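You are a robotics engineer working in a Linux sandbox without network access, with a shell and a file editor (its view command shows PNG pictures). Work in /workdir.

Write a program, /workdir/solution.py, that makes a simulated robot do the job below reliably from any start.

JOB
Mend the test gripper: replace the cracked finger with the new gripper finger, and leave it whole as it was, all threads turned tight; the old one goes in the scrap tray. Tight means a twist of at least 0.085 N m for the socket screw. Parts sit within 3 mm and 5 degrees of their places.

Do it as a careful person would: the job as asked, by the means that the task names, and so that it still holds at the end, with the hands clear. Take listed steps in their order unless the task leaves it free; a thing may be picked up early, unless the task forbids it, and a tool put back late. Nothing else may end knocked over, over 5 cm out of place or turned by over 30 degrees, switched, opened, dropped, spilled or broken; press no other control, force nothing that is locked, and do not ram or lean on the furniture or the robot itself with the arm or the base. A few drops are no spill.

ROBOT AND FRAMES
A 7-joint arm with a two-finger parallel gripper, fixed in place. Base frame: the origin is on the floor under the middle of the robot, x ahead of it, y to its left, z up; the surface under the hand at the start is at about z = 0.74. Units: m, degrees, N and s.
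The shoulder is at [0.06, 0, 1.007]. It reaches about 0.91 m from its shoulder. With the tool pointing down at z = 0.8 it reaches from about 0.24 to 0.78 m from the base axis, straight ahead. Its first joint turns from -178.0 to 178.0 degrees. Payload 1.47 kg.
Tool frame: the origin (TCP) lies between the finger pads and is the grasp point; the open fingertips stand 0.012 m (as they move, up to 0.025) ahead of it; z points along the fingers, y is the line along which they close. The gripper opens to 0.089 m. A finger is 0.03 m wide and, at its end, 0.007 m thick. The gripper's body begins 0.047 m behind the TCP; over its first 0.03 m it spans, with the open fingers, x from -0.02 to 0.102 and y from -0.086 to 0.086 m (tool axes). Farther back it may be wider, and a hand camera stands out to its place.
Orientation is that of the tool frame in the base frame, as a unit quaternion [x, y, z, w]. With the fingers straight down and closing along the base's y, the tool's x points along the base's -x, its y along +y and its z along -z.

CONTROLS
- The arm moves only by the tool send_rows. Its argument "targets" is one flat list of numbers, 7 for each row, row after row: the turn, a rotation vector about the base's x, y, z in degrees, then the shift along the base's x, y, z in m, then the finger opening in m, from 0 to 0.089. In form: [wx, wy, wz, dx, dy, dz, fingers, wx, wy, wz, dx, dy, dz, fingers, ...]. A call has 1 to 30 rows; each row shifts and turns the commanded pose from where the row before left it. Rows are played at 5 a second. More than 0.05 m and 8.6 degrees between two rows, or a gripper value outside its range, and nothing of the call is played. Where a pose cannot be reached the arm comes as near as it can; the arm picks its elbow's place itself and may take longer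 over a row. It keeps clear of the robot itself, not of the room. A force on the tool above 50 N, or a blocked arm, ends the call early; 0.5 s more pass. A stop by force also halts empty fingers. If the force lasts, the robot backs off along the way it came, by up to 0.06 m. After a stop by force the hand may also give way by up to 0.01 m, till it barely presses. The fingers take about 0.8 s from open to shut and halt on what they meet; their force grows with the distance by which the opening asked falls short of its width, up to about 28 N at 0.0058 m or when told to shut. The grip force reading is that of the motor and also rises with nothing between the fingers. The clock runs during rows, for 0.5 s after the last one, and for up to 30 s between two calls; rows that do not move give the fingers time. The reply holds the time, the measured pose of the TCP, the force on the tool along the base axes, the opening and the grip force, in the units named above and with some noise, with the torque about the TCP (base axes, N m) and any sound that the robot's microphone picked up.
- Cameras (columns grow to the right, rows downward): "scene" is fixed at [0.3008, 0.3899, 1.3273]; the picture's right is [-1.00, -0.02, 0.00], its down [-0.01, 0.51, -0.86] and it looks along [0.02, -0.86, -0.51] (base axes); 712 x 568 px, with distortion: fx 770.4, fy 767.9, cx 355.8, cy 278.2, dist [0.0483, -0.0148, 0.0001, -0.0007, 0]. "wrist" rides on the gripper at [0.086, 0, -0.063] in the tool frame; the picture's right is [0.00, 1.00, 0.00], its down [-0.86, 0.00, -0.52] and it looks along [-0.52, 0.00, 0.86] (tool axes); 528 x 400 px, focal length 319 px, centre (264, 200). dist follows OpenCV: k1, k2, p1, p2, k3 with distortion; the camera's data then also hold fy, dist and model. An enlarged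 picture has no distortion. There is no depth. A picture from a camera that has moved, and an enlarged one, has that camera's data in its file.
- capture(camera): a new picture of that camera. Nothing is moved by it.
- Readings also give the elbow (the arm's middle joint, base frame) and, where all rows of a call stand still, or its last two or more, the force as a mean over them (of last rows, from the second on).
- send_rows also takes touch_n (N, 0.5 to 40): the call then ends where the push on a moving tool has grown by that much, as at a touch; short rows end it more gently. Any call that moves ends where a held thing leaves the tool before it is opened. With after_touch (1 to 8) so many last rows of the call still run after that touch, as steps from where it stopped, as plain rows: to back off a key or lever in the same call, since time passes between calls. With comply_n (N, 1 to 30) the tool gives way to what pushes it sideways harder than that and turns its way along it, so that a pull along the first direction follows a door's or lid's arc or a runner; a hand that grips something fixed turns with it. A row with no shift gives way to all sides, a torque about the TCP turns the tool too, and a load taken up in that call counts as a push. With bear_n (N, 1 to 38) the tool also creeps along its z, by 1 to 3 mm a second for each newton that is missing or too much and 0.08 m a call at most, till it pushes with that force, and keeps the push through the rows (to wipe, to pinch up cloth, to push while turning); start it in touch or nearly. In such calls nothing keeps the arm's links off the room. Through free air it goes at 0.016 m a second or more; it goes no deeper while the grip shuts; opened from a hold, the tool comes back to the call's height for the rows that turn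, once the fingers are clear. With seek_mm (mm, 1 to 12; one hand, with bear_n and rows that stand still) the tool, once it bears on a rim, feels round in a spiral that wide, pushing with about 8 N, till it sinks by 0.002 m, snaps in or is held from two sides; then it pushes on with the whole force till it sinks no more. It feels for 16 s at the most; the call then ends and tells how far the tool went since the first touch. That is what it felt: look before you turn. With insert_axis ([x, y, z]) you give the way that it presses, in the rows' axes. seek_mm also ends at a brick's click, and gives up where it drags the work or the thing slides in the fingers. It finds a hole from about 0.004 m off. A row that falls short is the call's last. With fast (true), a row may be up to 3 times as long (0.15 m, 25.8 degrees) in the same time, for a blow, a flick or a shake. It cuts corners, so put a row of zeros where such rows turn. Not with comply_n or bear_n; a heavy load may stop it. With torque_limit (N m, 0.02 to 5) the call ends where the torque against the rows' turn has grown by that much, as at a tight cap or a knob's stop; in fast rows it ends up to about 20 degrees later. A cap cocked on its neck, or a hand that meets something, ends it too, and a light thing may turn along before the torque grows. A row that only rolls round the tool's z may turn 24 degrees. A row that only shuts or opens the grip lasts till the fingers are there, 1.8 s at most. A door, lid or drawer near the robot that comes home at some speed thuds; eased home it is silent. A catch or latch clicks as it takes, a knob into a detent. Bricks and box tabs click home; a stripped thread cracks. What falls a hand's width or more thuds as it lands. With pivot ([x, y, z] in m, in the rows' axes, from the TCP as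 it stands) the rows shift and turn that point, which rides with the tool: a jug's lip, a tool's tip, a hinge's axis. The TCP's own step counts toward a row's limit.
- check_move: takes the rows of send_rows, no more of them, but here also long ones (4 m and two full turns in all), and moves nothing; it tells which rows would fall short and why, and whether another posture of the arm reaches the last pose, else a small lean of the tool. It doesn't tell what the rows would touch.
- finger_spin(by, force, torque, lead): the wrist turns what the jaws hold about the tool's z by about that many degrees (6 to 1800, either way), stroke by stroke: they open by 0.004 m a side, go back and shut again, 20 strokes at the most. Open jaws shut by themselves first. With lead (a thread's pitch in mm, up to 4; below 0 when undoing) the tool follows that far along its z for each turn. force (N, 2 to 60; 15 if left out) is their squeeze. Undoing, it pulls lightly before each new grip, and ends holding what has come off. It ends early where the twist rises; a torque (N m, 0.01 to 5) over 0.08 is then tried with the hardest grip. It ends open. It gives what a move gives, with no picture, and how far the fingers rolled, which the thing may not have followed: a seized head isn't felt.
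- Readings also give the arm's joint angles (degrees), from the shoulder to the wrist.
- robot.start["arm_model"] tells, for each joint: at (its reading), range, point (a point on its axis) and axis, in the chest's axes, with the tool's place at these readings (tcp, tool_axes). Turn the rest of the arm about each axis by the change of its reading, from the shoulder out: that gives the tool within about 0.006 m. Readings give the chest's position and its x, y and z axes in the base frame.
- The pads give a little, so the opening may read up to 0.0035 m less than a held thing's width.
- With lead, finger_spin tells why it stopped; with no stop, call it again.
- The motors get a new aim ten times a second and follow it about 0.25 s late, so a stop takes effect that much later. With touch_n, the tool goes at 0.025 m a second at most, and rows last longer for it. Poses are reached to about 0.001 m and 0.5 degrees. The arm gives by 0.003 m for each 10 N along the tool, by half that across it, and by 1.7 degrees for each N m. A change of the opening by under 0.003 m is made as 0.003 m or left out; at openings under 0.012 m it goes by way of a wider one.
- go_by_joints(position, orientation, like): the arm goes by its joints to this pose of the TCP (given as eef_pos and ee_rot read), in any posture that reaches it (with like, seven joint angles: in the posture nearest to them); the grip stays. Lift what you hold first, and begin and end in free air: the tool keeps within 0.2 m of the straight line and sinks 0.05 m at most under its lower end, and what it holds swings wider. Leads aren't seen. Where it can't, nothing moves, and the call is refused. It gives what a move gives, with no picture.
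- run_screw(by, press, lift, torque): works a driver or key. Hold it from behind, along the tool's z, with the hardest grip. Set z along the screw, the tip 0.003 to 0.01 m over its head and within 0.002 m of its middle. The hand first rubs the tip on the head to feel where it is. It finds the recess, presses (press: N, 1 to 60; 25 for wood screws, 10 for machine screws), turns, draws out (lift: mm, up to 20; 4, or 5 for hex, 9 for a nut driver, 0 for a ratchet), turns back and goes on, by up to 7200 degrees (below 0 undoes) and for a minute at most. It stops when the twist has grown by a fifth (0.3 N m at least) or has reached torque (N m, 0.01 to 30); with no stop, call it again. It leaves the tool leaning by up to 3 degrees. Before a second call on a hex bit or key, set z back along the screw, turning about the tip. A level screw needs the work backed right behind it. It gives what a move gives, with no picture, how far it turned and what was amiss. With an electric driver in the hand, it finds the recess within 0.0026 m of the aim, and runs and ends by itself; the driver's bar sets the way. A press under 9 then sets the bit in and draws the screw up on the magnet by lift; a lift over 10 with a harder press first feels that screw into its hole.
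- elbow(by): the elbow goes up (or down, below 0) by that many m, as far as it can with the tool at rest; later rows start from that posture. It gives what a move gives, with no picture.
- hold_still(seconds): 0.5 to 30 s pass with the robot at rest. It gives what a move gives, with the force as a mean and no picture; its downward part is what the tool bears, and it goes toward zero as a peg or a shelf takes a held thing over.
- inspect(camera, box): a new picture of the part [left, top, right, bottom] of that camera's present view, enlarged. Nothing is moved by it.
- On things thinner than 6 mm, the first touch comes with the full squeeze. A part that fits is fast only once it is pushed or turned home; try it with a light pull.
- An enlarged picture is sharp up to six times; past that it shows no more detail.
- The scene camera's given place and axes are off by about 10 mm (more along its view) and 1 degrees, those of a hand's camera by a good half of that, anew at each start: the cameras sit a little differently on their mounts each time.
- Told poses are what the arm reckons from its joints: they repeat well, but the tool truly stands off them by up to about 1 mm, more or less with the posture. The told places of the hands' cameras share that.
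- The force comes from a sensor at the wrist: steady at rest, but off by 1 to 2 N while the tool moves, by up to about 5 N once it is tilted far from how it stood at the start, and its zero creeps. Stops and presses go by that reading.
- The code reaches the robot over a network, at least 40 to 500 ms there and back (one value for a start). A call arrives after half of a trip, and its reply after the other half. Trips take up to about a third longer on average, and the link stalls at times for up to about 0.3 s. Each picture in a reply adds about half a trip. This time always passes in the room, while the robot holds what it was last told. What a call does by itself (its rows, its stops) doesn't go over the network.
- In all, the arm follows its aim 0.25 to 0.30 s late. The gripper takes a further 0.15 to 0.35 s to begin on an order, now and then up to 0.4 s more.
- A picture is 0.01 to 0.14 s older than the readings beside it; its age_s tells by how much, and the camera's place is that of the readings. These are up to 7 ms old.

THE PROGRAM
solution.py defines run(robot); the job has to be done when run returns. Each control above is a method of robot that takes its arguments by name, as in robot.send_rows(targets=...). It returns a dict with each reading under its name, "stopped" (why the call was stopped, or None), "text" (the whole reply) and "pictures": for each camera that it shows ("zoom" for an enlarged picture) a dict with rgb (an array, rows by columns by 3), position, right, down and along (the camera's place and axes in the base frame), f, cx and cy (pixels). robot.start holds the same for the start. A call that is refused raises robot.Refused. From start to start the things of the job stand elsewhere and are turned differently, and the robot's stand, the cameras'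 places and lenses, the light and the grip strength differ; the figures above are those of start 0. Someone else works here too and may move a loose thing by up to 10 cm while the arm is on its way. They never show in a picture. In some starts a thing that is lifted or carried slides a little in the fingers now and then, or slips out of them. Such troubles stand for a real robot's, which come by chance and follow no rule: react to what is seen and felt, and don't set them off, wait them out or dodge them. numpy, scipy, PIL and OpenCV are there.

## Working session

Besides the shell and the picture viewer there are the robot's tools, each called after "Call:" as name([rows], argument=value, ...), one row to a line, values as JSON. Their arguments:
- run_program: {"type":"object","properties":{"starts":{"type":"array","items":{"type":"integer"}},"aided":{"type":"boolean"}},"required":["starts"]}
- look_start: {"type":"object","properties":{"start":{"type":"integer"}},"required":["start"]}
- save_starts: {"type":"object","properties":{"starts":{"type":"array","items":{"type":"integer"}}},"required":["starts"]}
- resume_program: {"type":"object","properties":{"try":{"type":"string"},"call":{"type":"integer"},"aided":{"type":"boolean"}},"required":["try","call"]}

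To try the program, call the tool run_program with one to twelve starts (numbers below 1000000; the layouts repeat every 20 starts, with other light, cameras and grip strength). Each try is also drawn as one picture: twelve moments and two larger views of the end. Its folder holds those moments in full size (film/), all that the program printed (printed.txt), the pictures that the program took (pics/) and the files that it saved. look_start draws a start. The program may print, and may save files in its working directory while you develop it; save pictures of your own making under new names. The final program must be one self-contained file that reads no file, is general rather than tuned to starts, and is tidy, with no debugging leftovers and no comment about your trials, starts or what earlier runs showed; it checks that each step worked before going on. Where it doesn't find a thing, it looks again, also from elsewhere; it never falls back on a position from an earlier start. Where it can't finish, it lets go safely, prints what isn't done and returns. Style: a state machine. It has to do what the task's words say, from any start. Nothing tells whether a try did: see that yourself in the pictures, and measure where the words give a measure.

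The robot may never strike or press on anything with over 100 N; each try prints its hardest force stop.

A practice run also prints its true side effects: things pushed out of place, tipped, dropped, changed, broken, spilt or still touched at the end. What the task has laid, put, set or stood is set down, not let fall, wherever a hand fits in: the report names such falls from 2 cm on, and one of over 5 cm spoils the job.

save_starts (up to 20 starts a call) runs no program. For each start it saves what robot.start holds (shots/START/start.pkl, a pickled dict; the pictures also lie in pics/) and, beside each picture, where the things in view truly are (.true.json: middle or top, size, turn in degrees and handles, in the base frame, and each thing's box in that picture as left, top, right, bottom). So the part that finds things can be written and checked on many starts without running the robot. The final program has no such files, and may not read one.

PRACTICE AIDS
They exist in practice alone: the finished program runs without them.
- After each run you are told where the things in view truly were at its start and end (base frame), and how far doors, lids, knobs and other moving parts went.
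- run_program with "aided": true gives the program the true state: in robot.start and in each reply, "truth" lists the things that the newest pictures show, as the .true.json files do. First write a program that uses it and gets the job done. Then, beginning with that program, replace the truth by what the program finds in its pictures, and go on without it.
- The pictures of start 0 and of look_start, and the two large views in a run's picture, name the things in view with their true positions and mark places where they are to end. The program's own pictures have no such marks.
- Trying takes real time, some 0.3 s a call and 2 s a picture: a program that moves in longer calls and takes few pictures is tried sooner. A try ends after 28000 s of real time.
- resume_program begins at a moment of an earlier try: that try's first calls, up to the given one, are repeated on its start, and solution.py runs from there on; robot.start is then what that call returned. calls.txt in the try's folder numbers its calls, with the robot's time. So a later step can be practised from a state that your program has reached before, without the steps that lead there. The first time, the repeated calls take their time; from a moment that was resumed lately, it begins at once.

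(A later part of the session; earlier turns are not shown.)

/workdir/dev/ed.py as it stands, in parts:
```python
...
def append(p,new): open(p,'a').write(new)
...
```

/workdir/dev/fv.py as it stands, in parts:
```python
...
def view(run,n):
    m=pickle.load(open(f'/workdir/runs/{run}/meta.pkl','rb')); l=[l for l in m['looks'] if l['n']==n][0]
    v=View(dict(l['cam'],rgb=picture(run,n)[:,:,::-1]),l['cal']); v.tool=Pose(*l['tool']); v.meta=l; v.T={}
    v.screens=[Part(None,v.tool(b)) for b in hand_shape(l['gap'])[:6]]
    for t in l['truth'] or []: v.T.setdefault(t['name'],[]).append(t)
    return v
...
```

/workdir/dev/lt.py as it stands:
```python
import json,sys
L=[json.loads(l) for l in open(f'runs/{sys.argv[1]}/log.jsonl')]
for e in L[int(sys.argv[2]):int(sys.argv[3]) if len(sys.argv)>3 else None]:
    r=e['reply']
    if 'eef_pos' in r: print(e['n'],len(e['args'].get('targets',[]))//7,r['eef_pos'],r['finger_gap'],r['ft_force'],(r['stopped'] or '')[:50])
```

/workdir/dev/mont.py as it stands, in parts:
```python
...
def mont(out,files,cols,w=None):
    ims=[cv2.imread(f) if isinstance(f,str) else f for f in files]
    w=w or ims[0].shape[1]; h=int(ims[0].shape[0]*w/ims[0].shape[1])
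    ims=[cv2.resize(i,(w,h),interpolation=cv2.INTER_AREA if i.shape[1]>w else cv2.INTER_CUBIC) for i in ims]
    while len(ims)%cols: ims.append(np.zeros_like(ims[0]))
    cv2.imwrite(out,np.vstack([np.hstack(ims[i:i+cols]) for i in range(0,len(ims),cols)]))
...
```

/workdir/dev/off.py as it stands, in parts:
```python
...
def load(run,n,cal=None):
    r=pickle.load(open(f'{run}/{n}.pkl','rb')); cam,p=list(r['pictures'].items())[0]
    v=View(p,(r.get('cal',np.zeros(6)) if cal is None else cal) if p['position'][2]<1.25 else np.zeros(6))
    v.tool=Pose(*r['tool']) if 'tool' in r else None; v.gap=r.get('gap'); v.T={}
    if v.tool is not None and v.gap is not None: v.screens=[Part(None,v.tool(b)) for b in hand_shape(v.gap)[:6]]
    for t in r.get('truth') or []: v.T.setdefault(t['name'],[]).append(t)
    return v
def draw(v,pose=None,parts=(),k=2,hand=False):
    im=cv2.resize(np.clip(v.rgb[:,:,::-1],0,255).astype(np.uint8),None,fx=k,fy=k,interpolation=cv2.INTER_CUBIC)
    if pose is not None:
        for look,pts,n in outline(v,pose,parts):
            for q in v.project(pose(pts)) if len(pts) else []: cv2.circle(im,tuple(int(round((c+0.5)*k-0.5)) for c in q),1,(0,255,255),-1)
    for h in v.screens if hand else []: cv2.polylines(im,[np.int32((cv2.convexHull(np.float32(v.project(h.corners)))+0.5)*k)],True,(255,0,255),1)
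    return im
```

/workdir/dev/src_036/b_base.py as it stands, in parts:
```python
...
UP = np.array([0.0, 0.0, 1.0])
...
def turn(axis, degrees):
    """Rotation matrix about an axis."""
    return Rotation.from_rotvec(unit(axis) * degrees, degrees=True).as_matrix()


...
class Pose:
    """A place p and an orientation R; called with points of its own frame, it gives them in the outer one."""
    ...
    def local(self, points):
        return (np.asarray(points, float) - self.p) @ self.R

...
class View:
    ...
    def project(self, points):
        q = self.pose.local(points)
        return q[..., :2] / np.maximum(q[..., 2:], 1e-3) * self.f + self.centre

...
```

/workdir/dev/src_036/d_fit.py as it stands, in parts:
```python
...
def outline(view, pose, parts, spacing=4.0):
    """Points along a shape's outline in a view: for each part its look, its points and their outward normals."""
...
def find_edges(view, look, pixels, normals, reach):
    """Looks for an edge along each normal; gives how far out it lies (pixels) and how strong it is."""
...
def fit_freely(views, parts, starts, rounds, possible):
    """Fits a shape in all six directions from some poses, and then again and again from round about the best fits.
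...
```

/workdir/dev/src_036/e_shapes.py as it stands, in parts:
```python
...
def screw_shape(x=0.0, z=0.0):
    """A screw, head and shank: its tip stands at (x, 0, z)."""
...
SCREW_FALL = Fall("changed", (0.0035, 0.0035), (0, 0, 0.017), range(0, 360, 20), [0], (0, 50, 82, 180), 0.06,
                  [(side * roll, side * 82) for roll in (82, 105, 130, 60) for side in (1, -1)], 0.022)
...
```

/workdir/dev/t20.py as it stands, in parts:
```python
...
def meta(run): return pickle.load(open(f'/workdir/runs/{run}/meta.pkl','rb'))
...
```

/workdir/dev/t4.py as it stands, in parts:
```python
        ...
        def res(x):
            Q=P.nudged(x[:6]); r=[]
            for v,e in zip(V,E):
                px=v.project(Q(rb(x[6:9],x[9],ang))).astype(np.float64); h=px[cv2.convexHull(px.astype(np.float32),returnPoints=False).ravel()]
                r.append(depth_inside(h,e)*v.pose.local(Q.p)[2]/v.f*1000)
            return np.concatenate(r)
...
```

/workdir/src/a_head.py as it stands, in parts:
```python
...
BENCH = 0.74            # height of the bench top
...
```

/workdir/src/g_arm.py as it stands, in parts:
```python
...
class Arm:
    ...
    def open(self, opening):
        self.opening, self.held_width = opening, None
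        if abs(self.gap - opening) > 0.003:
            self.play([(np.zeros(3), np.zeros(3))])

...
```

Call:
run_program(starts=[144,143,149,150,151,152,153,154,155,156,157,158])

```text
start 144: the program ran to its end; ended at 1370 s after 536 calls; force stops 0; side effects: none; picture: runs/041_start144/film.png
truly, at the start (base frame, m): gripper finger middle [0.171, -0.567, 0.75], turned 162.0 degrees; socket screw middle [0.336, -0.497, 0.773], turned -135.0 degrees; socket screw middle [0.317, -0.479, 0.773], turned -135.0 degrees; cracked finger middle [0.302, -0.46, 0.778], turned -135.0 degrees; scrap top [0.456, -0.329, 0.744], turned -135.0 degrees; scrap tray middle [0.456, -0.329, 0.754], turned -135.0 degrees; plug-in relay middle [0.548, -0.187, 0.758], turned -135.0 degrees; plug-in relay middle [0.596, -0.235, 0.758], turned -135.0 degrees; motor driver middle [0.513, -0.11, 0.753], turned -135.0 degrees; processor card middle [0.651, -0.3, 0.776], turned -135.0 degrees
truly, at the end (base frame, m): gripper finger middle [0.302, -0.46, 0.778], turned -135.0 degrees; socket screw middle [0.336, -0.497, 0.778], turned -66.0 degrees; socket screw middle [0.317, -0.479, 0.778], turned 78.0 degrees; cracked finger middle [0.459, -0.329, 0.754], turned -135.0 degrees; scrap top [0.456, -0.329, 0.744], turned -135.0 degrees; hex key middle [0.072, -0.56, 0.757], turned -135.0 degrees; scrap tray middle [0.456, -0.329, 0.754], turned -135.0 degrees; tool block middle [0.333, -0.69, 0.756], turned -136.0 degrees
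insert_screw: it slipped out of the fingers
take_old: it slipped out of the fingers
check_thing: the cracked finger is not to be seen
tighten: it slipped out of the fingers
check_thing: the hex key is not where it seemed to be
check_thing: the hex key is not where it seemed to be
check_thing: the hex key is not where it seemed to be
check_thing: the hex key is not where it seemed to be
check_thing: the hex key is not where it seemed to be
check_thing: the hex key is not where it seemed to be
check_thing: the hex key is not where it seemed to be
check_thing: the hex key is not where it seemed to be
check_thing: the hex key is not where it seemed to be
check_thing: the hex key is not to be seen
check_thing: the hex key is not where it seemed to be
check_thing: the hex key is not where it seemed to be
check_thing: the hex key is not where it seemed to be
check_thing: the hex key is not where it seemed to be
not done: the front screw is not tight in the new finger
not done: the rear screw is not tight in the new finger
not done: the hex key is not back in its block
t 1369.7 calls 536

start 143: the program ran to its end; ended at 821 s after 490 calls; force stops 0; side effects: none; picture: runs/041_start143/film.png
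truly, at the start (base frame, m): gripper finger middle [0.458, 0.197, 0.75], turned 26.0 degrees; socket screw middle [0.497, 0.407, 0.773], turned -45.0 degrees; socket screw middle [0.479, 0.388, 0.773], turned -45.0 degrees; cracked finger middle [0.46, 0.373, 0.778], turned -45.0 degrees; scrap top [0.329, 0.527, 0.744], turned -45.0 degrees; scrap tray middle [0.329, 0.527, 0.754], turned -45.0 degrees; plug-in relay middle [0.187, 0.619, 0.758], turned -45.0 degrees; plug-in relay middle [0.235, 0.667, 0.758], turned -45.0 degrees; motor driver middle [0.11, 0.583, 0.753], turned -45.0 degrees; processor card middle [0.3, 0.722, 0.776], turned -45.0 degrees; card stand middle [0.302, 0.723, 0.748], turned -45.0 degrees; hex key middle [0.648, 0.274, 0.797], turned -34.0 degrees; leaflet middle [0.61, 0.662, 0.873], turned -42.0 degrees; tool block middle [0.628, 0.29, 0.756], turned -34.0 degrees
truly, at the end (base frame, m): gripper finger middle [0.46, 0.373, 0.778], turned -45.0 degrees; socket screw middle [0.497, 0.407, 0.773], turned -150.0 degrees; socket screw middle [0.479, 0.388, 0.773], turned -1.0 degrees; cracked finger middle [0.33, 0.528, 0.754], turned -45.0 degrees; scrap top [0.329, 0.527, 0.744], turned -45.0 degrees; hex key middle [0.648, 0.274, 0.797], turned -35.0 degrees; tool block middle [0.627, 0.289, 0.756], turned -34.0 degrees; scrap tray middle [0.329, 0.527, 0.754], turned -45.0 degrees; leaflet middle [0.61, 0.662, 0.873], turned -42.0 degrees; plug-in relay middle [0.187, 0.619, 0.758], turned -45.0 degrees
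done
t 820.6 calls 490

start 149: the program ran to its end; ended at 803 s after 468 calls; force stops 0; side effects: none; picture: runs/041_start149/film.png
truly, at the start (base frame, m): gripper finger middle [0.575, 0.046, 0.75], turned -171.0 degrees; socket screw middle [0.568, 0.265, 0.773], turned -45.0 degrees; socket screw middle [0.549, 0.247, 0.773], turned -45.0 degrees; cracked finger middle [0.531, 0.232, 0.778], turned -45.0 degrees; scrap top [0.4, 0.385, 0.744], turned -45.0 degrees; scrap tray middle [0.4, 0.385, 0.754], turned -45.0 degrees; hex key middle [0.727, 0.177, 0.797], turned -35.0 degrees; tool block middle [0.706, 0.194, 0.756], turned -35.0 degrees; plug-in relay middle [0.258, 0.477, 0.758], turned -45.0 degrees
truly, at the end (base frame, m): gripper finger middle [0.53, 0.231, 0.778], turned -44.0 degrees; socket screw middle [0.568, 0.265, 0.773], turned -163.0 degrees; socket screw middle [0.549, 0.247, 0.773], turned -159.0 degrees; cracked finger middle [0.401, 0.387, 0.754], turned -46.0 degrees; scrap top [0.4, 0.385, 0.744], turned -45.0 degrees; hex key middle [0.725, 0.175, 0.797], turned 144.0 degrees; tool block middle [0.705, 0.192, 0.756], turned -36.0 degrees; scrap tray middle [0.4, 0.385, 0.754], turned -45.0 degrees; leaflet middle [0.788, 0.391, 0.873], turned -59.0 degrees
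done
t 802.7 calls 468

start 150: the program ran to its end; ended at 939 s after 501 calls; force stops 0; side effects: none; picture: runs/041_start150/film.png
truly, at the start (base frame, m): gripper finger middle [0.094, -0.467, 0.75], turned 85.0 degrees; socket screw middle [0.23, -0.462, 0.773], turned -135.0 degrees; socket screw middle [0.211, -0.443, 0.773], turned -135.0 degrees; cracked finger middle [0.196, -0.425, 0.778], turned -135.0 degrees; scrap top [0.35, -0.294, 0.744], turned -135.0 degrees; scrap tray middle [0.35, -0.294, 0.754], turned -135.0 degrees; plug-in relay middle [0.442, -0.152, 0.758], turned -135.0 degrees; plug-in relay middle [0.49, -0.2, 0.758], turned -135.0 degrees; processor card middle [0.545, -0.265, 0.776], turned -135.0 degrees; card stand middle [0.547, -0.267, 0.748], turned -135.0 degrees; motor driver middle [0.407, -0.074, 0.753], turned -135.0 degrees; hex key middle [0.151, -0.605, 0.797], turned -138.0 degrees; leaflet middle [0.347, -0.665, 0.873], turned -146.0 degrees; motor driver middle [0.456, -0.025, 0.755], turned -135.0 degrees; tool block middle [0.171, -0.589, 0.756], turned -138.0 degrees
truly, at the end (base frame, m): gripper finger middle [0.196, -0.425, 0.778], turned -135.0 degrees; socket screw middle [0.23, -0.462, 0.773], turned 72.0 degrees; socket screw middle [0.211, -0.443, 0.773], turned 118.0 degrees; cracked finger middle [0.352, -0.294, 0.754], turned -135.0 degrees; scrap top [0.35, -0.294, 0.744], turned -135.0 degrees; hex key middle [0.151, -0.606, 0.797], turned -138.0 degrees; tool block middle [0.171, -0.588, 0.756], turned -138.0 degrees; scrap tray middle [0.35, -0.294, 0.754], turned -135.0 degrees; leaflet middle [0.347, -0.665, 0.873], turned -146.0 degrees
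done
t 938.4 calls 501

start 151: the program ran to its end; ended at 925 s after 516 calls; force stops 0; side effects: none; picture: runs/041_start151/film.png
truly, at the start (base frame, m): gripper finger middle [0.167, -0.515, 0.75], turned -1.0 degrees; socket screw middle [0.406, -0.497, 0.773], turned -135.0 degrees; socket screw middle [0.388, -0.479, 0.773], turned -135.0 degrees; cracked finger middle [0.373, -0.46, 0.778], turned -135.0 degrees; scrap top [0.527, -0.329, 0.744], turned -135.0 degrees; hex key middle [0.327, -0.646, 0.797], turned -125.0 degrees
truly, at the end (base frame, m): gripper finger middle [0.373, -0.46, 0.778], turned -134.0 degrees; socket screw middle [0.406, -0.497, 0.773], turned -39.0 degrees; socket screw middle [0.388, -0.479, 0.773], turned 47.0 degrees; cracked finger middle [0.527, -0.331, 0.754], turned -135.0 degrees; scrap top [0.527, -0.329, 0.744], turned -135.0 degrees; hex key middle [0.326, -0.645, 0.797], turned 52.0 degrees; tool block middle [0.342, -0.624, 0.756], turned -127.0 degrees; scrap tray middle [0.527, -0.329, 0.754], turned -135.0 degrees; leaflet middle [0.676, -0.658, 0.873], turned -129.0 degrees
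take_screw: the rear screw is stuck
done
t 925.0 calls 516

start 152: the program ran to its end; ended at 986 s after 506 calls; force stops 0; side effects: none; picture: runs/041_start152/film.png
truly, at the start (base frame, m): gripper finger middle [0.339, 0.273, 0.75], turned 27.0 degrees; socket screw middle [0.462, 0.371, 0.773], turned -45.0 degrees; socket screw middle [0.443, 0.353, 0.773], turned -45.0 degrees; cracked finger middle [0.425, 0.338, 0.778], turned -45.0 degrees; scrap top [0.293, 0.491, 0.744], turned -45.0 degrees; hex key middle [0.567, 0.189, 0.797], turned -15.0 degrees; tool block middle [0.542, 0.198, 0.756], turned -15.0 degrees
truly, at the end (base frame, m): gripper finger middle [0.424, 0.337, 0.778], turned -45.0 degrees; socket screw middle [0.462, 0.371, 0.773], turned -155.0 degrees; socket screw middle [0.443, 0.353, 0.773], turned -4.0 degrees; cracked finger middle [0.294, 0.492, 0.754], turned -45.0 degrees; scrap top [0.293, 0.491, 0.744], turned -45.0 degrees; hex key middle [0.567, 0.189, 0.797], turned -16.0 degrees; tool block middle [0.542, 0.197, 0.756], turned -16.0 degrees; scrap tray middle [0.293, 0.491, 0.754], turned -45.0 degrees; leaflet middle [0.61, 0.624, 0.873], turned -30.0 degrees; plug-in relay middle [0.152, 0.583, 0.758], turned -45.0 degrees
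done
t 986.2 calls 506

start 153: the program ran to its end; ended at 811 s after 475 calls; force stops 0; side effects: none; picture: runs/041_start153/film.png
truly, at the start (base frame, m): gripper finger middle [0.316, 0.329, 0.75], turned 6.0 degrees; socket screw middle [0.214, 0.489, 0.773], turned 0.0 degrees; socket screw middle [0.214, 0.463, 0.773], turned 0.0 degrees; cracked finger middle [0.212, 0.439, 0.778], turned 0.0 degrees; scrap top [0.01, 0.455, 0.744], turned 0.0 degrees; scrap tray middle [0.01, 0.455, 0.754], turned 0.0 degrees; processor card middle [-0.148, 0.573, 0.776], turned 0.0 degrees; leaflet middle [0.27, 0.762, 0.873], turned -6.0 degrees; plug-in relay middle [-0.155, 0.488, 0.758], turned 0.0 degrees; hex key middle [0.392, 0.576, 0.797], turned 5.0 degrees; card stand middle [-0.148, 0.575, 0.748], turned 0.0 degrees; tool block middle [0.366, 0.576, 0.756], turned 5.0 degrees
truly, at the end (base frame, m): gripper finger middle [0.212, 0.439, 0.778], turned 1.0 degrees; socket screw middle [0.214, 0.489, 0.773], turned -127.0 degrees; socket screw middle [0.214, 0.463, 0.773], turned 84.0 degrees; cracked finger middle [0.011, 0.458, 0.754], turned 0.0 degrees; scrap top [0.01, 0.455, 0.744], turned 0.0 degrees; hex key middle [0.393, 0.577, 0.797], turned 5.0 degrees; scrap tray middle [0.01, 0.455, 0.754], turned 0.0 degrees; tool block middle [0.367, 0.575, 0.756], turned 4.0 degrees; leaflet middle [0.27, 0.762, 0.873], turned -6.0 degrees
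done
t 811.4 calls 475

start 154: the program ran to its end; ended at 801 s after 445 calls; force stops 0; side effects: none; picture: runs/041_start154/film.png
truly, at the start (base frame, m): gripper finger middle [0.529, -0.325, 0.75], turned -38.0 degrees; socket screw middle [0.639, -0.164, 0.773], turned -90.0 degrees; socket screw middle [0.613, -0.164, 0.773], turned -90.0 degrees; cracked finger middle [0.589, -0.161, 0.778], turned -90.0 degrees; scrap top [0.605, 0.04, 0.744], turned -90.0 degrees; hex key middle [0.667, -0.334, 0.797], turned -68.0 degrees; scrap tray middle [0.605, 0.04, 0.754], turned -90.0 degrees
truly, at the end (base frame, m): gripper finger middle [0.589, -0.161, 0.778], turned -90.0 degrees; socket screw middle [0.639, -0.164, 0.773], turned 143.0 degrees; socket screw middle [0.613, -0.164, 0.773], turned -159.0 degrees; cracked finger middle [0.607, 0.041, 0.754], turned -90.0 degrees; scrap top [0.605, 0.04, 0.744], turned -90.0 degrees; hex key middle [0.671, -0.333, 0.797], turned 112.0 degrees; tool block middle [0.659, -0.309, 0.756], turned -68.0 degrees; scrap tray middle [0.605, 0.04, 0.754], turned -90.0 degrees; leaflet middle [0.903, -0.079, 0.873], turned -90.0 degrees
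done
t 800.5 calls 445

start 155: the program ran to its end; ended at 762 s after 393 calls; force stops 0; side effects: none; picture: runs/041_start155/film.png
truly, at the start (base frame, m): gripper finger middle [0.548, 0.119, 0.75], turned -86.0 degrees; socket screw middle [0.568, 0.336, 0.773], turned -45.0 degrees; socket screw middle [0.549, 0.317, 0.773], turned -45.0 degrees; cracked finger middle [0.531, 0.302, 0.778], turned -45.0 degrees; scrap top [0.4, 0.456, 0.744], turned -45.0 degrees; hex key middle [0.664, 0.152, 0.797], turned -48.0 degrees; tool block middle [0.648, 0.173, 0.756], turned -48.0 degrees
truly, at the end (base frame, m): gripper finger middle [0.58, 0.108, 0.75], turned -165.0 degrees; socket screw middle [0.436, 0.204, 0.744], turned 90.0 degrees; socket screw middle [0.584, 0.084, 0.75], turned -148.0 degrees; cracked finger middle [0.531, 0.302, 0.778], turned -45.0 degrees; scrap top [0.4, 0.456, 0.744], turned -45.0 degrees; hex key middle [0.664, 0.153, 0.797], turned 132.0 degrees; tool block middle [0.647, 0.172, 0.756], turned -49.0 degrees; scrap tray middle [0.4, 0.456, 0.754], turned -45.0 degrees
insert_screw: it slipped out of the fingers
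fetch_stray: the fingers did not get hold of the rear screw
fetch_stray: the fingers did not get hold of the rear screw
fetch_stray: the fingers did not get hold of the rear screw
fetch_stray: the fingers did not get hold of the rear screw
fetch_stray: the fingers did not get hold of the rear screw
fetch_stray: the fingers did not get hold of the rear screw
fetch_stray: the fingers did not get hold of the rear screw
fetch_stray: the fingers did not get hold of the rear screw
fetch_stray: the fingers did not get hold of the rear screw
fetch_stray: the fingers did not get hold of the rear screw
not done: the cracked finger is not in the scrap tray
not done: the new finger is not fitted
not done: the front screw is not tight in the new finger
not done: the rear screw is not tight in the new finger
t 761.7 calls 393

start 156: the program ran to its end; ended at 1717 s after 824 calls; force stops 0; side effects: none; picture: runs/041_start156/film.png
truly, at the start (base frame, m): gripper finger middle [0.412, -0.358, 0.75], turned 2.0 degrees; socket screw middle [0.489, -0.164, 0.773], turned -90.0 degrees; socket screw middle [0.463, -0.164, 0.773], turned -90.0 degrees; cracked finger middle [0.439, -0.161, 0.778], turned -90.0 degrees; scrap top [0.455, 0.04, 0.744], turned -90.0 degrees; plug-in relay middle [0.42, 0.205, 0.758], turned -90.0 degrees; motor driver middle [0.34, 0.235, 0.753], turned -90.0 degrees; plug-in relay middle [0.488, 0.205, 0.758], turned -90.0 degrees; scrap tray middle [0.455, 0.04, 0.754], turned -90.0 degrees; processor card middle [0.572, 0.198, 0.776], turned -90.0 degrees; motor driver middle [0.34, 0.305, 0.755], turned -90.0 degrees; card stand middle [0.575, 0.198, 0.748], turned -90.0 degrees; motor driver middle [0.34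, 0.375, 0.753], turned -90.0 degrees
truly, at the end (base frame, m): gripper finger middle [0.439, -0.161, 0.778], turned -90.0 degrees; socket screw middle [0.489, -0.164, 0.778], turned 160.0 degrees; socket screw middle [0.463, -0.164, 0.778], turned -58.0 degrees; cracked finger middle [0.457, 0.04, 0.754], turned -89.0 degrees; scrap top [0.455, 0.04, 0.744], turned -90.0 degrees; hex key middle [0.4, -0.267, 0.748], turned -174.0 degrees; scrap tray middle [0.455, 0.04, 0.754], turned -90.0 degrees; tool block middle [0.56, -0.327, 0.756], turned -97.0 degrees; leaflet middle [0.765, -0.061, 0.873], turned -84.0 degrees
undo: it slipped out of the fingers
insert_screw: it slipped out of the fingers
tighten: the key did not go into the front screw
tighten: the key did not go into the front screw
tighten: the key did not go into the front screw
tighten: the key did not go into the front screw
tighten: the key did not go into the front screw
tighten: the key did not go into the front screw
tighten: it slipped out of the fingers
tighten: the key did not go into the front screw
tighten: the key did not go into the front screw
tighten: the key did not go into the front screw
not done: the front screw is not tight in the new finger
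not done: the rear screw is not tight in the new finger
not done: the hex key is not back in its block
t 1717.2 calls 824

start 157: the program ran to its end; ended at 893 s after 478 calls; force stops 0; side effects: none; picture: runs/041_start157/film.png
truly, at the start (base frame, m): gripper finger middle [0.38, -0.199, 0.75], turned -119.0 degrees; socket screw middle [0.539, -0.014, 0.773], turned -90.0 degrees; socket screw middle [0.513, -0.014, 0.773], turned -90.0 degrees; cracked finger middle [0.489, -0.011, 0.778], turned -90.0 degrees; scrap top [0.505, 0.19, 0.744], turned -90.0 degrees; hex key middle [0.624, -0.189, 0.797], turned -91.0 degrees; tool block middle [0.626, -0.163, 0.756], turned -91.0 degrees; scrap tray middle [0.505, 0.19, 0.754], turned -90.0 degrees; leaflet middle [0.829, -0.002, 0.873], turned -85.0 degrees; plug-in relay middle [0.47, 0.355, 0.758], turned -90.0 degrees
truly, at the end (base frame, m): gripper finger middle [0.489, -0.012, 0.778], turned -89.0 degrees; socket screw middle [0.539, -0.014, 0.773], turned 145.0 degrees; socket screw middle [0.513, -0.014, 0.773], turned 92.0 degrees; cracked finger middle [0.507, 0.19, 0.754], turned -90.0 degrees; scrap top [0.505, 0.19, 0.744], turned -90.0 degrees; hex key middle [0.624, -0.19, 0.797], turned -91.0 degrees; scrap tray middle [0.505, 0.19, 0.754], turned -90.0 degrees; tool block middle [0.625, -0.163, 0.756], turned -92.0 degrees; leaflet middle [0.829, -0.002, 0.873], turned -85.0 degrees
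done
t 892.6 calls 478

start 158: the program ran to its end; ended at 825 s after 486 calls; force stops 0; side effects: none; picture: runs/041_start158/film.png
truly, at the start (base frame, m): gripper finger middle [0.404, -0.292, 0.75], turned -139.0 degrees; socket screw middle [0.489, -0.164, 0.773], turned -90.0 degrees; socket screw middle [0.463, -0.164, 0.773], turned -90.0 degrees; cracked finger middle [0.439, -0.161, 0.778], turned -90.0 degrees; scrap top [0.455, 0.04, 0.744], turned -90.0 degrees; plug-in relay middle [0.42, 0.205, 0.758], turned -90.0 degrees; plug-in relay middle [0.488, 0.205, 0.758], turned -90.0 degrees; motor driver middle [0.34, 0.235, 0.753], turned -90.0 degrees; processor card middle [0.572, 0.198, 0.776], turned -90.0 degrees; motor driver middle [0.34, 0.305, 0.755], turned -90.0 degrees; motor driver middle [0.34, 0.375, 0.753], turned -90.0 degrees; card stand middle [0.575, 0.198, 0.748], turned -90.0 degrees; scrap tray middle [0.455, 0.04, 0.754], turned -90.0 degrees; motor driver middle [0.34, 0.445, 0.755], turned -90.0 degrees
truly, at the end (base frame, m): gripper finger middle [0.438, -0.162, 0.778], turned -89.0 degrees; socket screw middle [0.489, -0.164, 0.773], turned 122.0 degrees; socket screw middle [0.463, -0.164, 0.773], turned 166.0 degrees; cracked finger middle [0.458, 0.041, 0.754], turned -90.0 degrees; scrap top [0.455, 0.04, 0.744], turned -90.0 degrees; tool block middle [0.521, -0.341, 0.756], turned -78.0 degrees; scrap tray middle [0.455, 0.04, 0.754], turned -90.0 degrees; leaflet middle [0.751, -0.103, 0.873], turned -100.0 degrees
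turn_new: the new finger was not where it had been
done
t 824.7 calls 486
```

```bash
cd /workdir; awk '/Dropped/{f=1} f' runs/041_start155/notes.txt | grep -v "CHECK_THING\|FETCH_STRAY\|screw_place\|search" | uniq | cut -c1-135 | head -24; python3 - <<'E'
import pickle
m=pickle.load(open('/workdir/runs/041_start155/meta.pkl','rb')); print([l['n'] for l in m['looks'] if l['n']>255][:24]); import numpy as np
p,R=m['looks'][-1]['frame']; print((np.array([0.436,0.204,0.744])-p)@R)
E
```

```text
[254 t425] !! Dropped it slipped out of the fingers q0.82 s0.96
[254 t425] EMPTY_HAND
[266 t450]    spot the rear screw [-170.6, -5.9, 6.0] y-41 n72
[270 t460]    locate the rear screw mid [-171.8, -6.0, 10.5] up [-0.0, 0.01, -1.0] y-161.0 q0.72
[276 t488] !! Trouble the fingers did not get hold of the rear screw q0.72 s0.59
[281 t496]    locate the rear screw mid [-171.6, -5.7, 11.3] up [0.03, 0.04, -1.0] y-8.3 q0.67
[290 t517] !! Trouble the fingers did not get hold of the rear screw q0.67 s0.59
[295 t525]    locate the rear screw mid [-172.1, -6.1, 10.6] up [-0.04, 0.0, -1.0] y-132.1 q0.69
[305 t547] !! Trouble the fingers did not get hold of the rear screw q0.69 s0.59
[310 t556]    locate the rear screw mid [-171.7, -5.6, 11.1] up [0.08, 0.05, -1.0] y-38.3 q0.70
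[316 t575] !! Trouble the fingers did not get hold of the rear screw q0.70 s0.59
[321 t584]    locate the rear screw mid [-170.4, -4.9, 11.2] up [0.19, -0.08, -0.98] y-169.2 q0.72
[332 t611] !! Trouble the fingers did not get hold of the rear screw q0.72 s0.59
[337 t622]    locate the rear screw mid [-172.0, -5.7, 10.6] up [-0.02, 0.02, -1.0] y115.1 q0.69
[343 t642] !! Trouble the fingers did not get hold of the rear screw q0.69 s0.59
[348 t652]    locate the rear screw mid [-171.9, -5.9, 10.4] up [-0.01, -0.01, -1.0] y-125.5 q0.70
[354 t671] !! Trouble the fingers did not get hold of the rear screw q0.70 s0.59
[359 t679]    locate the rear screw mid [-171.9, -6.0, 10.8] up [-0.01, -0.01, -1.0] y-106.7 q0.69
[369 t702] !! Trouble the fingers did not get hold of the rear screw q0.69 s0.59
[374 t710]    locate the rear screw mid [-172.0, -5.6, 11.3] up [0.07, -0.0, -1.0] y-65.5 q0.72
[380 t728] !! Trouble the fingers did not get hold of the rear screw q0.72 s0.59
[385 t736]    locate the rear screw mid [-171.9, -5.9, 10.6] up [-0.02, 0.04, -1.0] y-150.9 q0.70
[391 t756] !! Trouble the fingers did not get hold of the rear screw q0.70 s0.59
[391 t756] CLEAR_HAND
[264, 266, 268, 270, 279, 281, 293, 295, 308, 310, 319, 321, 335, 337, 346, 348, 357, 359, 372, 374, 383, 385]
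[-0.17330295 -0.00033928  0.004     ]
```

```bash
cd /workdir; export OMP_NUM_THREADS=1; python3 dev/fv.py 041_start155 4 400 268 270 279 281; python3 dev/lt.py 041_start155 270 290 | cut -c1-110; sed -n '/^def fit_shape/,$p' src/d_fit.py
```

```text
271 1 [0.4325, 0.2077, 0.8762] 0.0211 [0.1, -0.7, -0.5] 
272 7 [0.4411, 0.2019, 0.8161] 0.0211 [0.1, -0.6, -0.4] 
273 2 [0.4409, 0.2008, 0.7963] 0.0211 [-0.1, -0.6, -0.3] 
274 6 [0.4409, 0.2011, 0.7757] 0.0211 [0.3, -0.4, -0.5] 
275 1 [0.4407, 0.2012, 0.7757] 0.0 [0.1, -0.6, -0.4] 
276 1 [0.4407, 0.2012, 0.7757] 0.0207 [0.2, -0.6, -0.4] 
277 1 [0.4407, 0.2012, 0.7757] 0.0887 [0.2, -0.6, -0.4] 
278 7 [0.4328, 0.2058, 0.874] 0.0887 [0.1, -0.4, -0.4] 
280 19 [0.4415, 0.1902, 0.8744] 0.0887 [0.0, -0.6, -0.5] 
282 1 [0.4415, 0.1904, 0.8744] 0.0207 [0.0, -0.3, -0.4] 
283 6 [0.4408, 0.2014, 0.8162] 0.0207 [0.0, -0.5, -0.2] 
284 1 [0.4404, 0.201, 0.797] 0.0207 [-0.4, -0.8, -0.3] 
285 1 [0.4417, 0.2018, 0.7967] 0.0207 [0.0, -0.5, -0.2] 
286 1 [0.4402, 0.202, 0.7967] 0.0207 [-0.2, -0.6, -0.3] 
287 1 [0.4408, 0.2014, 0.7966] 0.0207 [0.0, -0.5, -0.2] 
288 5 [0.4413, 0.2016, 0.7771] 0.0207 [0.0, -0.6, -0.3] 
289 1 [0.4413, 0.2016, 0.777] 0.0 [-0.1, -0.6, -0.3] 
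290 1 [0.4412, 0.2016, 0.777] 0.0207 [0.0, -0.6, -0.3] 
def fit_shape(views, parts, place, count, reach, prior=None, in_view=0.0):
    """Moves a shape onto the edges that the views show.

    place(x) gives its pose for `count` numbers that start at 0, and prior(x) may add misfits in m. The edges are
    looked for within `reach` (m) at first. Gives the pose and the share of the visible outline that lies on
    edges; if less of the outline than `in_view` is visible, that counts against it.
    """
    x = np.zeros(count)
    spans = [reach, reach]
    while spans[-1] > 0.0008:
        spans.append(spans[-1] * 0.6)
    for span in spans:
        pose, seen, whole = place(x), [], 0
        for view in views:
            for look, points, normals in outline(view, pose, parts):
                whole, visible = whole + len(points), view.shows(pose(points))
                if not visible.any():
                    continue
                points, normals = points[visible], normals[visible]
                pixel = np.median(view.pose.local(pose(points))[:, 2]) / view.f
                at = view.project(pose(points))
                out, strength = find_edges(view, look, at, normals, max(2.0, span / pixel))
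                weight = np.clip(strength / 0.08 - 0.3, 0, 1)
                seen.append((view, points, normals, (at * normals).sum(1) + out, weight, pixel))
        if not seen:
            return pose, 0.0

        def misfit(x):
            pose = place(x)
            return np.concatenate([((view.project(pose(points)) * normals).sum(1) - edge) * pixel
                                   for view, points, normals, edge, _, pixel in seen])

        def slopes(function):
            return np.column_stack([(function(x + d) - function(x)) / 1e-5 for d in np.eye(count) * 1e-5])

        weight = np.concatenate([s[4] for s in seen])
        off, slope = misfit(x), slopes(misfit)
        extra, extra_slope = (prior(x), slopes(prior)) if prior else (np.zeros(0), np.zeros((0, count)))
        change = np.zeros(count)
        for _ in range(6):
            w = weight / (1 + ((off + slope @ change) / (span / 4)) ** 2)
            normal = slope.T @ (slope * w[:, None]) + extra_slope.T @ extra_slope + 1e-5 * np.eye(count)
            change = -np.linalg.solve(normal, slope.T @ (w * off) + extra_slope.T @ extra)
        x = x + change
    size = np.linalg.norm(np.ptp(np.concatenate([part.corners for part in parts]), axis=0))
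    limit = np.concatenate([np.full(len(s[1]), max(0.0004, 0.006 * size, 1.2 * s[5])) for s in seen])
    return place(x), np.sum((np.abs(misfit(x)) < limit) & (weight > 0.3)) / max(len(limit), 60, in_view * whole)


def fit_best(views, parts, places, count, reach, prior=None):
    """fit_shape from several starts; gives the fit with most of its outline on edges."""
    return max((fit_shape(views, parts, place, count, reach, prior) for place in places), key=lambda fit: fit[1])


def fit_freely(views, parts, starts, rounds, possible):
    """Fits a shape in all six directions from some poses, and then again and again from round about the best fits.

    Only fits with a `possible` pose count.
    """
    corners = np.concatenate([part.corners for part in parts])
    middle = Pose((corners.min(0) + corners.max(0)) / 2, np.eye(3))
    size, random = np.linalg.norm(np.ptp(corners, axis=0)), np.random.default_rng(0)
    stiffness = np.array([0.02, 0.02, 0.02, 0, 0, 0])

    def fit(start):
        pose, share = fit_shape(views, parts, lambda x: (start * middle).nudged(x) * middle.inverse(), 6,
                                0.002 + 0.03 * size, lambda x: stiffness * x, 0.55)
        return (pose, share) if possible(pose) else (start, 0.0)

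    fits = sorted(map(fit, starts), key=lambda fit: -fit[1])
    for _ in range(rounds):
        if fits[0][1] > 0.85:
            break
        hops = random.normal(0, [0.15] * 3 + [0.06 * size] * 3, (40, 6))
        starts = [(pose * middle).nudged(hop) * middle.inverse() for (pose, _), hop in zip(cycle(fits[:5]), hops)]
        fits = sorted(fits + [fit(start) for start in starts], key=lambda fit: -fit[1])
    return fits[0]


def run_end(evidence):
    """Index at which a run of positive evidence ends."""
    return int(np.cumsum(np.clip(evidence, -0.2, 0.2)).argmax())
```

View /workdir/dev/m.png

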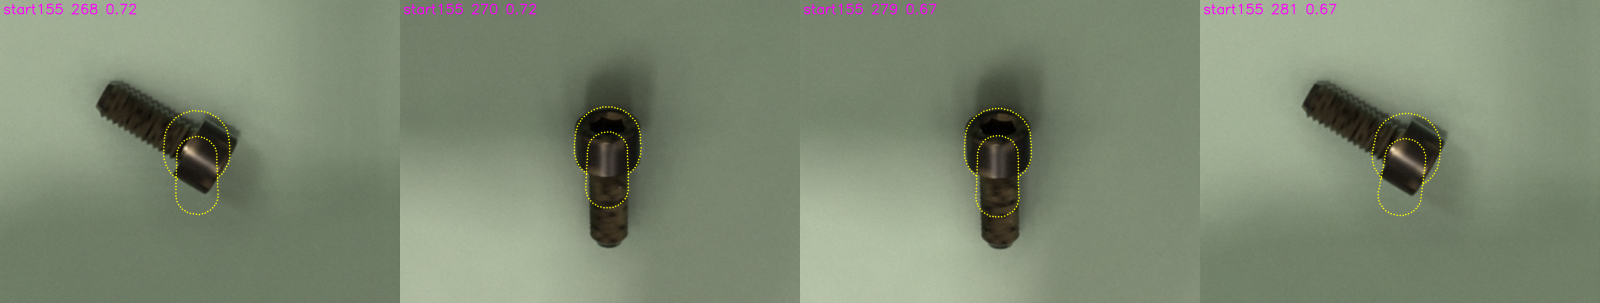

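```bash
cd /workdir; export OMP_NUM_THREADS=1; sed -n '1,/^def fit_shape/p' src/d_fit.py | head -90; grep -n "def screw_shape" -A6 src/e_shapes.py; cat dev/off.py | cut -c1-200
```

```text
# ---------------------------------------------------------------- fitting shapes to pictures

def box(x, y, z):
    return np.stack(np.meshgrid(x, y, z, indexing="ij"), -1).reshape(-1, 3).astype(float)


def prism(radius, z, sides=24, at=(0.0, 0.0), start=0.0):
    angles = np.radians(start + np.arange(sides) * 360.0 / sides)
    return np.array([[at[0] + radius * np.cos(a), at[1] + radius * np.sin(a), c] for c in z for a in angles])


def rounded_box(half, radius, z):
    angles = np.radians([0, 45, 90])
    corner = np.array([[np.cos(a) * np.cos(b), np.sin(a) * np.cos(b), np.sin(b)] for a in angles for b in angles])
    corner = np.array(half) - radius + radius * corner
    return np.concatenate([corner * signs for signs in box((-1, 1), (-1, 1), (-1, 1))]) + [0, 0, z]


def cue(rgb, look):
    """A measure that is high on things of that look; steel mirrors what is near, so any change counts for it."""
    r, g, b = np.moveaxis(np.log(rgb + 12), -1, 0)
    if look == "steel":
        return np.stack([2 * (r - g), b - g, (r + g + b) / 6], -1)
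    return {"red": r - g, "blue": b - r, "dark": -(r + g + b) / 3}[look]


class Part:
    """A convex piece of a thing. Its outline is looked for if it has a look; unless flat, it hides what is behind."""

    def __init__(self, look, corners):
        self.look, self.corners = look, np.array(corners, float)
        self.walls = None
        if np.linalg.matrix_rank(self.corners - self.corners[0], 1e-6) == 3:
            self.walls = np.unique(ConvexHull(self.corners).equations.round(6), axis=0)

    def hides(self, points, eye):
        start = points @ self.walls[:, :3].T + self.walls[:, 3] + 0.0002
        rate = (eye - points) @ self.walls[:, :3].T
        crossing = -start / np.where(np.abs(rate) < 1e-9, 1e-9, rate)
        return np.where(rate <= -1e-9, crossing, 0).max(1) < np.where(rate > -1e-9, crossing, 1).min(1)


def outline(view, pose, parts, spacing=4.0):
    """Points along a shape's outline in a view: for each part its look, its points and their outward normals."""
    eye, found = pose.local(view.pose.p), []
    for part in parts:
        if part.look is None:
            continue
        pixels = view.project(pose(part.corners)).astype(np.float32)
        order = cv2.convexHull(pixels, returnPoints=False).ravel()
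        corners, sides = part.corners[order], np.roll(pixels[order], -1, 0) - pixels[order]
        lengths = np.linalg.norm(sides, axis=1) + 1e-6
        ends = np.cumsum(lengths)
        along = np.arange(spacing / 2, ends[-1], max(spacing, ends[-1] / 250))
        i = np.searchsorted(ends, along)
        share = (1 - (ends[i] - along) / lengths[i])[:, None]
        points = corners[i] * (1 - share) + np.roll(corners, -1, 0)[i] * share
        normals = np.column_stack([sides[i, 1], -sides[i, 0]]) / lengths[i, None]
        keep = np.ones(len(points), bool)
        for other in parts:
            if other is not part and other.walls is not None and len(points):
                keep &= ~other.hides(points, eye)
        if keep.any():
            found.append((part.look, points[keep], normals[keep]))
    return found


def find_edges(view, look, pixels, normals, reach):
    """Looks for an edge along each normal; gives how far out it lies (pixels) and how strong it is."""
    offsets = np.arange(-round(2 * reach) - 6, round(2 * reach) + 7) / 2
    tangents = normals[:, ::-1] * [1, -1]
    profile = sum(sample(view.rgb, (pixels + t * tangents)[:, None] + offsets[:, None] * normals[:, None])
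                  for t in (-2, -1, 0, 1, 2)) / 5
    measure = cue(profile, look)
    drop = (measure[:, :-6] + measure[:, 1:-5] - measure[:, 5:-1] - measure[:, 6:]) / 2
    drop = np.linalg.norm(drop, axis=-1) if drop.ndim == 3 else drop
    offsets = offsets[3:-3]
    summit = (drop >= np.roll(drop, 1, 1)) & (drop >= np.roll(drop, -1, 1)) & (np.abs(offsets) <= reach)
    best = (drop * summit * np.exp(-0.5 * (offsets / reach) ** 2)).argmax(1)
    rows = np.arange(len(best))
    steep = np.linalg.norm(profile[:, 5:-1] - profile[:, 1:-5], axis=-1) * (np.abs(offsets - offsets[best, None]) < 2)
    steep = np.clip(steep - 0.6 * steep.max(1, keepdims=True), 0, None) + 1e-9
    return steep @ offsets / steep.sum(1), (drop * summit)[rows, best]


def fit_shape(views, parts, place, count, reach, prior=None, in_view=0.0):
12:def screw_shape(x=0.0, z=0.0):
13-    """A screw, head and shank: its tip stands at (x, 0, z)."""
14-    top = z + SCREW_LENGTH
15-    shank = np.r_[prism(SHANK_WIDTH / 2, (z + 0.0006, top - HEAD), at=(x, 0)), prism(0.0024, [z], at=(x, 0))]
16-    head = np.r_[prism(HEAD_WIDTH / 2, (top - HEAD + 0.0005, top - 0.0006), at=(x, 0)),
17-                 prism(HEAD_WIDTH / 2 - 0.0005, (top - HEAD, top), at=(x, 0))]
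18-    return [Part("dark", head), Part("steel", shank)]
# offline helpers
import glob,sys,pickle,json,time
for f in sorted(glob.glob('/workdir/src/*.py')): exec(open(f).read())
sys.path.insert(0,'/workdir/dev')
from mont import mont
def true_fixture(T):
    cf=T['cracked finger'][0]; yaw=cf['yaw']+90; f=Pose.flat([*cf['centre'][:2],BENCH],yaw)
    return Pose.flat(f(0.037,-0.003,0),yaw)
def load(run,n,cal=None):
    r=pickle.load(open(f'{run}/{n}.pkl','rb')); cam,p=list(r['pictures'].items())[0]
    v=View(p,(r.get('cal',np.zeros(6)) if cal is None else cal) if p['position'][2]<1.25 else np.zeros(6))
    v.tool=Pose(*r['tool']) if 'tool' in r else None; v.gap=r.get('gap'); v.T={}
    if v.tool is not None and v.gap is not None: v.screens=[Part(None,v.tool(b)) for b in hand_shape(v.gap)[:6]]
    for t in r.get('truth') or []: v.T.setdefault(t['name'],[]).append(t)
    return v
def draw(v,pose=None,parts=(),k=2,hand=False):
    im=cv2.resize(np.clip(v.rgb[:,:,::-1],0,255).astype(np.uint8),None,fx=k,fy=k,interpolation=cv2.INTER_CUBIC)
    if pose is not None:
        for look,pts,n in outline(v,pose,parts):
            for q in v.project(pose(pts)) if len(pts) else []: cv2.circle(im,tuple(int(round((c+0.5)*k-0.5)) for c in q),1,(0,255,255),-1)
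    for h in v.screens if hand else []: cv2.polylines(im,[np.int32((cv2.convexHull(np.float32(v.project(h.corners)))+0.5)*k)],True,(255,0,255),1)
    return im
```

```bash
cd /workdir; export OMP_NUM_THREADS=1; cat > dev/t31.py <<'E'
exec(open('/workdir/dev/fv.py').read().split("if __name__")[0])
run='041_start155'; vs=[view(run,n) for n in (268,270)]; F=Pose(*vs[0].meta['frame'])
parts=screw_shape(); fall=SCREW_FALL; patch=F(-0.1706,-0.0059,0.006); res=[]
for yaw,roll in product(fall.yaws,fall.rolls):
    R=turn(UP,yaw+F.yaw-41)@turn([1,0,0],roll); st=Pose(patch-R@fall.middle,R)
    pose,q=fit_freely(vs,parts,[st],0,lambda p:True); res.append((q,yaw,roll,pose))
res.sort(key=lambda r:-r[0]); ims=[]
for q,y,r,p in res[:8]: print(round(q,2),y,r,np.round(p.R[2],2),np.round(F.local(p(0,0,0.0105))*1000,1),'low',round((p(np.concatenate([x.corners for x in parts]))[:,2].min()-BENCH)*1000,1))
best=[r for r in res if r[2]==82][0]; print(best[:3])
mont('/workdir/dev/m.png',[draw(v,best[3],parts) for v in vs],2,600)
E
python3 dev/t31.py
```

```text
0.71 0 180 [-0.01 -0.01 -1.  ] [-171.8   -6.    10.6] low 0.0
0.71 40 180 [-0.   -0.01 -1.  ] [-171.8   -6.1   10.6] low 0.1
0.71 60 180 [ 0.   -0.01 -1.  ] [-171.8   -6.    10.6] low 0.0
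0.71 100 180 [ 0.01 -0.01 -1.  ] [-171.8   -6.1   10.6] low 0.1
0.71 120 180 [ 0.01 -0.   -1.  ] [-171.8   -6.    10.6] low 0.0
0.71 220 180 [ 0.    0.01 -1.  ] [-171.7   -6.1   10.6] low 0.1
0.71 240 180 [-0.    0.01 -1.  ] [-171.8   -6.    10.6] low 0.0
0.71 280 180 [-0.01  0.01 -1.  ] [-171.8   -6.1   10.6] low 0.1
(np.float64(0.6271186440677966), 60, 82)
```

View /workdir/dev/m.png

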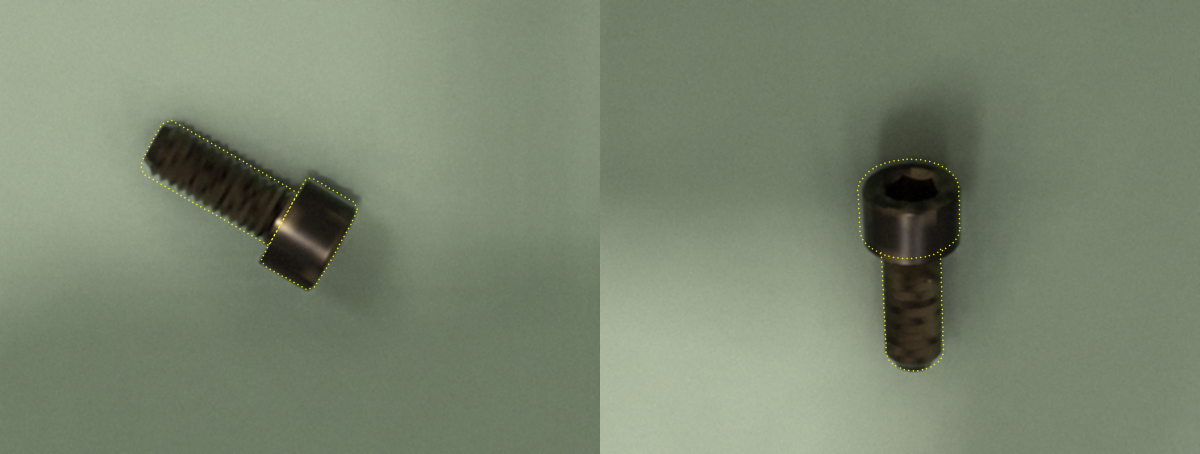

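```bash
cd /workdir; export OMP_NUM_THREADS=1; cat >> dev/t31.py <<'E'
ims=[]
for pose in (res[0][3],best[3]):
  for v in vs:
    im=draw(v)
    for look,pts,nr in outline(v,pose,parts):
        at=v.project(pose(pts)); px=np.median(v.pose.local(pose(pts))[:,2])/v.f
        out,s=find_edges(v,look,at,nr,max(2.0,0.0006/px))
        print(look,len(pts),'strong',(s>0.048).mean().round(2),'near',(np.abs(out*px)<0.0004).mean().round(2),'median strength',np.median(s).round(2),'px',round(px*1000,3))
        for a,o,k in zip(at,out,s): cv2.circle(im,tuple(int(2*c) for c in a),3,(0,255,0) if k>0.048 and abs(o*px)<0.0004 else (0,255,255) if k>0.048 else (0,0,255),-1)
    ims.append(im[150:650,200:850])
mont('/workdir/dev/m.png',ims,4,400)
E
python3 dev/t31.py | tail -8
```

```text
dark 60 strong 0.83 near 0.75 median strength 0.24 px 0.115
steel 67 strong 0.54 near 0.67 median strength 0.07 px 0.11
dark 60 strong 1.0 near 0.98 median strength 0.58 px 0.114
steel 66 strong 1.0 near 0.85 median strength 0.2 px 0.109
dark 68 strong 0.96 near 0.79 median strength 0.55 px 0.114
steel 91 strong 0.86 near 0.6 median strength 0.18 px 0.114
dark 74 strong 0.91 near 0.55 median strength 0.55 px 0.113
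steel 62 strong 1.0 near 0.95 median strength 0.36 px 0.118
```

View /workdir/dev/m.png

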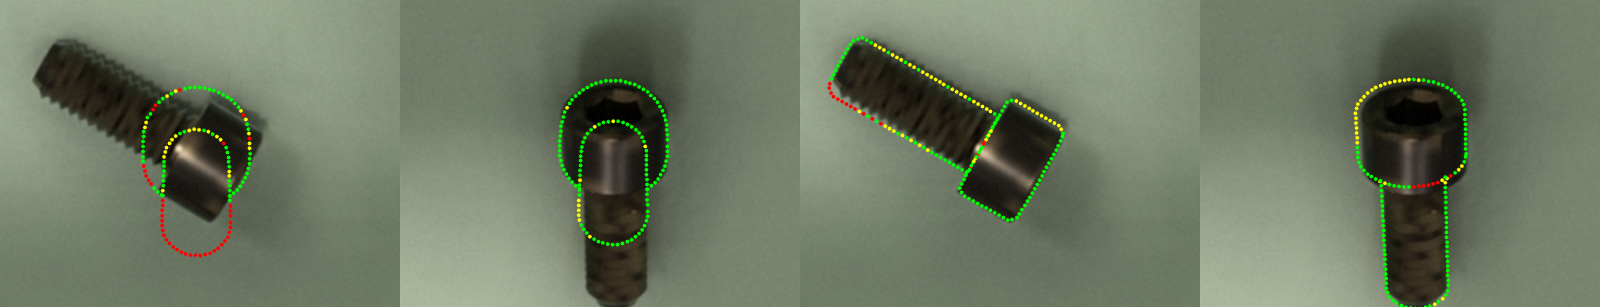

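```bash
cd /workdir; export OMP_NUM_THREADS=1
awk '/TIGHTEN/{f=1} f' runs/041_start144/notes.txt | grep -v "CHECK_THING\|FETCH_STRAY\|search" | uniq | cut -c1-105 | head -14; python3 - <<'E'
import pickle,numpy as np
m=pickle.load(open('/workdir/runs/041_start144/meta.pkl','rb')); print([l['n'] for l in m['looks'] if l['n']>400][:16])
p,R=m['looks'][-1]['frame']; print((np.array([0.072,-0.56,0.757])-p)@R)
E
```

```text
[376 t685] TIGHTEN
[377 t689]    heard: thud
[377 t689] !! Dropped it slipped out of the fingers q0.96 s0.34
[382 t698]    spot the hex key [-126.2, -244.1, 38.0] y69 n58
[386 t717] !! Trouble the hex key is not where it seemed to be q0.15 s0.45
[390 t747]    spot the hex key [-132.2, -254.7, 22.0] y67 n99
[395 t766] !! Trouble the hex key is not where it seemed to be q0.31 s0.46
[400 t801]    spot the hex key [-138.8, -268.2, 6.0] y83 n51
[406 t822] !! Trouble the hex key is not where it seemed to be q0.33 s0.44
[410 t847]    spot the hex key [-120.9, -232.9, 54.0] y73 n30
[415 t864] !! Trouble the hex key is not where it seemed to be q0.16 s0.44
[420 t889]    spot the hex key [-115.5, -221.8, 70.0] y77 n32
[426 t907]    locate the hex key mid [-130.1, -285.0, 16.3] up [-0.95, -0.0, 0.3] y85.8 q0.87
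[426 t907]    key_place astray
[403, 406, 408, 410, 412, 415, 418, 420, 423, 426, 428, 443, 445, 447, 449, 452]
[-0.1309981  -0.23062373  0.017     ]
```

```bash
cd /workdir; export OMP_NUM_THREADS=1; awk '/TIGHTEN/{f=1} f' runs/041_start144/notes.txt | grep -v "CHECK_THING\|search" | uniq | cut -c1-105 | sed -n '15,26p'; python3 dev/lt.py 041_start144 374 378 | cut -c1-120;  python3 dev/fv.py 041_start144 4 400 382 384 386 403 423 426 445 447
```

```text
[426 t907] FETCH_STRAY
[428 t922]    confirm the key's block [146.0, -140.0, 0.0] y-91.0 q1.00
[435 t967]    take the hex key hold [-29.0, -0.0, 49.9] [45.4, 0.0] pitch 20 
[440 t977]    lay [-191.0, -230.0, 8.0] y-90
[445 t986] !! Trouble the hex key is not where it seemed to be q0.45 s0.46
[449 t1012]    spot the hex key [-95.1, -235.3, 14.0] y-149 n93
[455 t1027] !! Trouble the hex key is not where it seemed to be q0.39 s0.25
[460 t1059]    spot the hex key [-89.1, -224.8, 38.0] y-139 n58
[466 t1074] !! Trouble the hex key is not where it seemed to be q0.24 s0.25
[471 t1102]    spot the hex key [-101.1, -245.9, 6.0] y53 n51
[477 t1118] !! Trouble the hex key is not where it seemed to be q0.18 s0.25
[481 t1146]    spot the hex key [-83.2, -214.2, 54.0] y55 n30
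375 1 [0.3195, -0.7092, 0.8379] 0.0155 [1.1, 1.6, 0.0] 
376 4 [0.3214, -0.7095, 0.8754] 0.0158 [1.2, 1.1, -0.2] 
377 21 [0.2875, -0.5483, 0.8945] 0.0 [1.0, 1.0, -0.3] stopped in row 17: the held thing left the tool; t
378 1 [0.2874, -0.5481, 0.8945] 0.0884 [1.0, 1.3, 0.1] 
```

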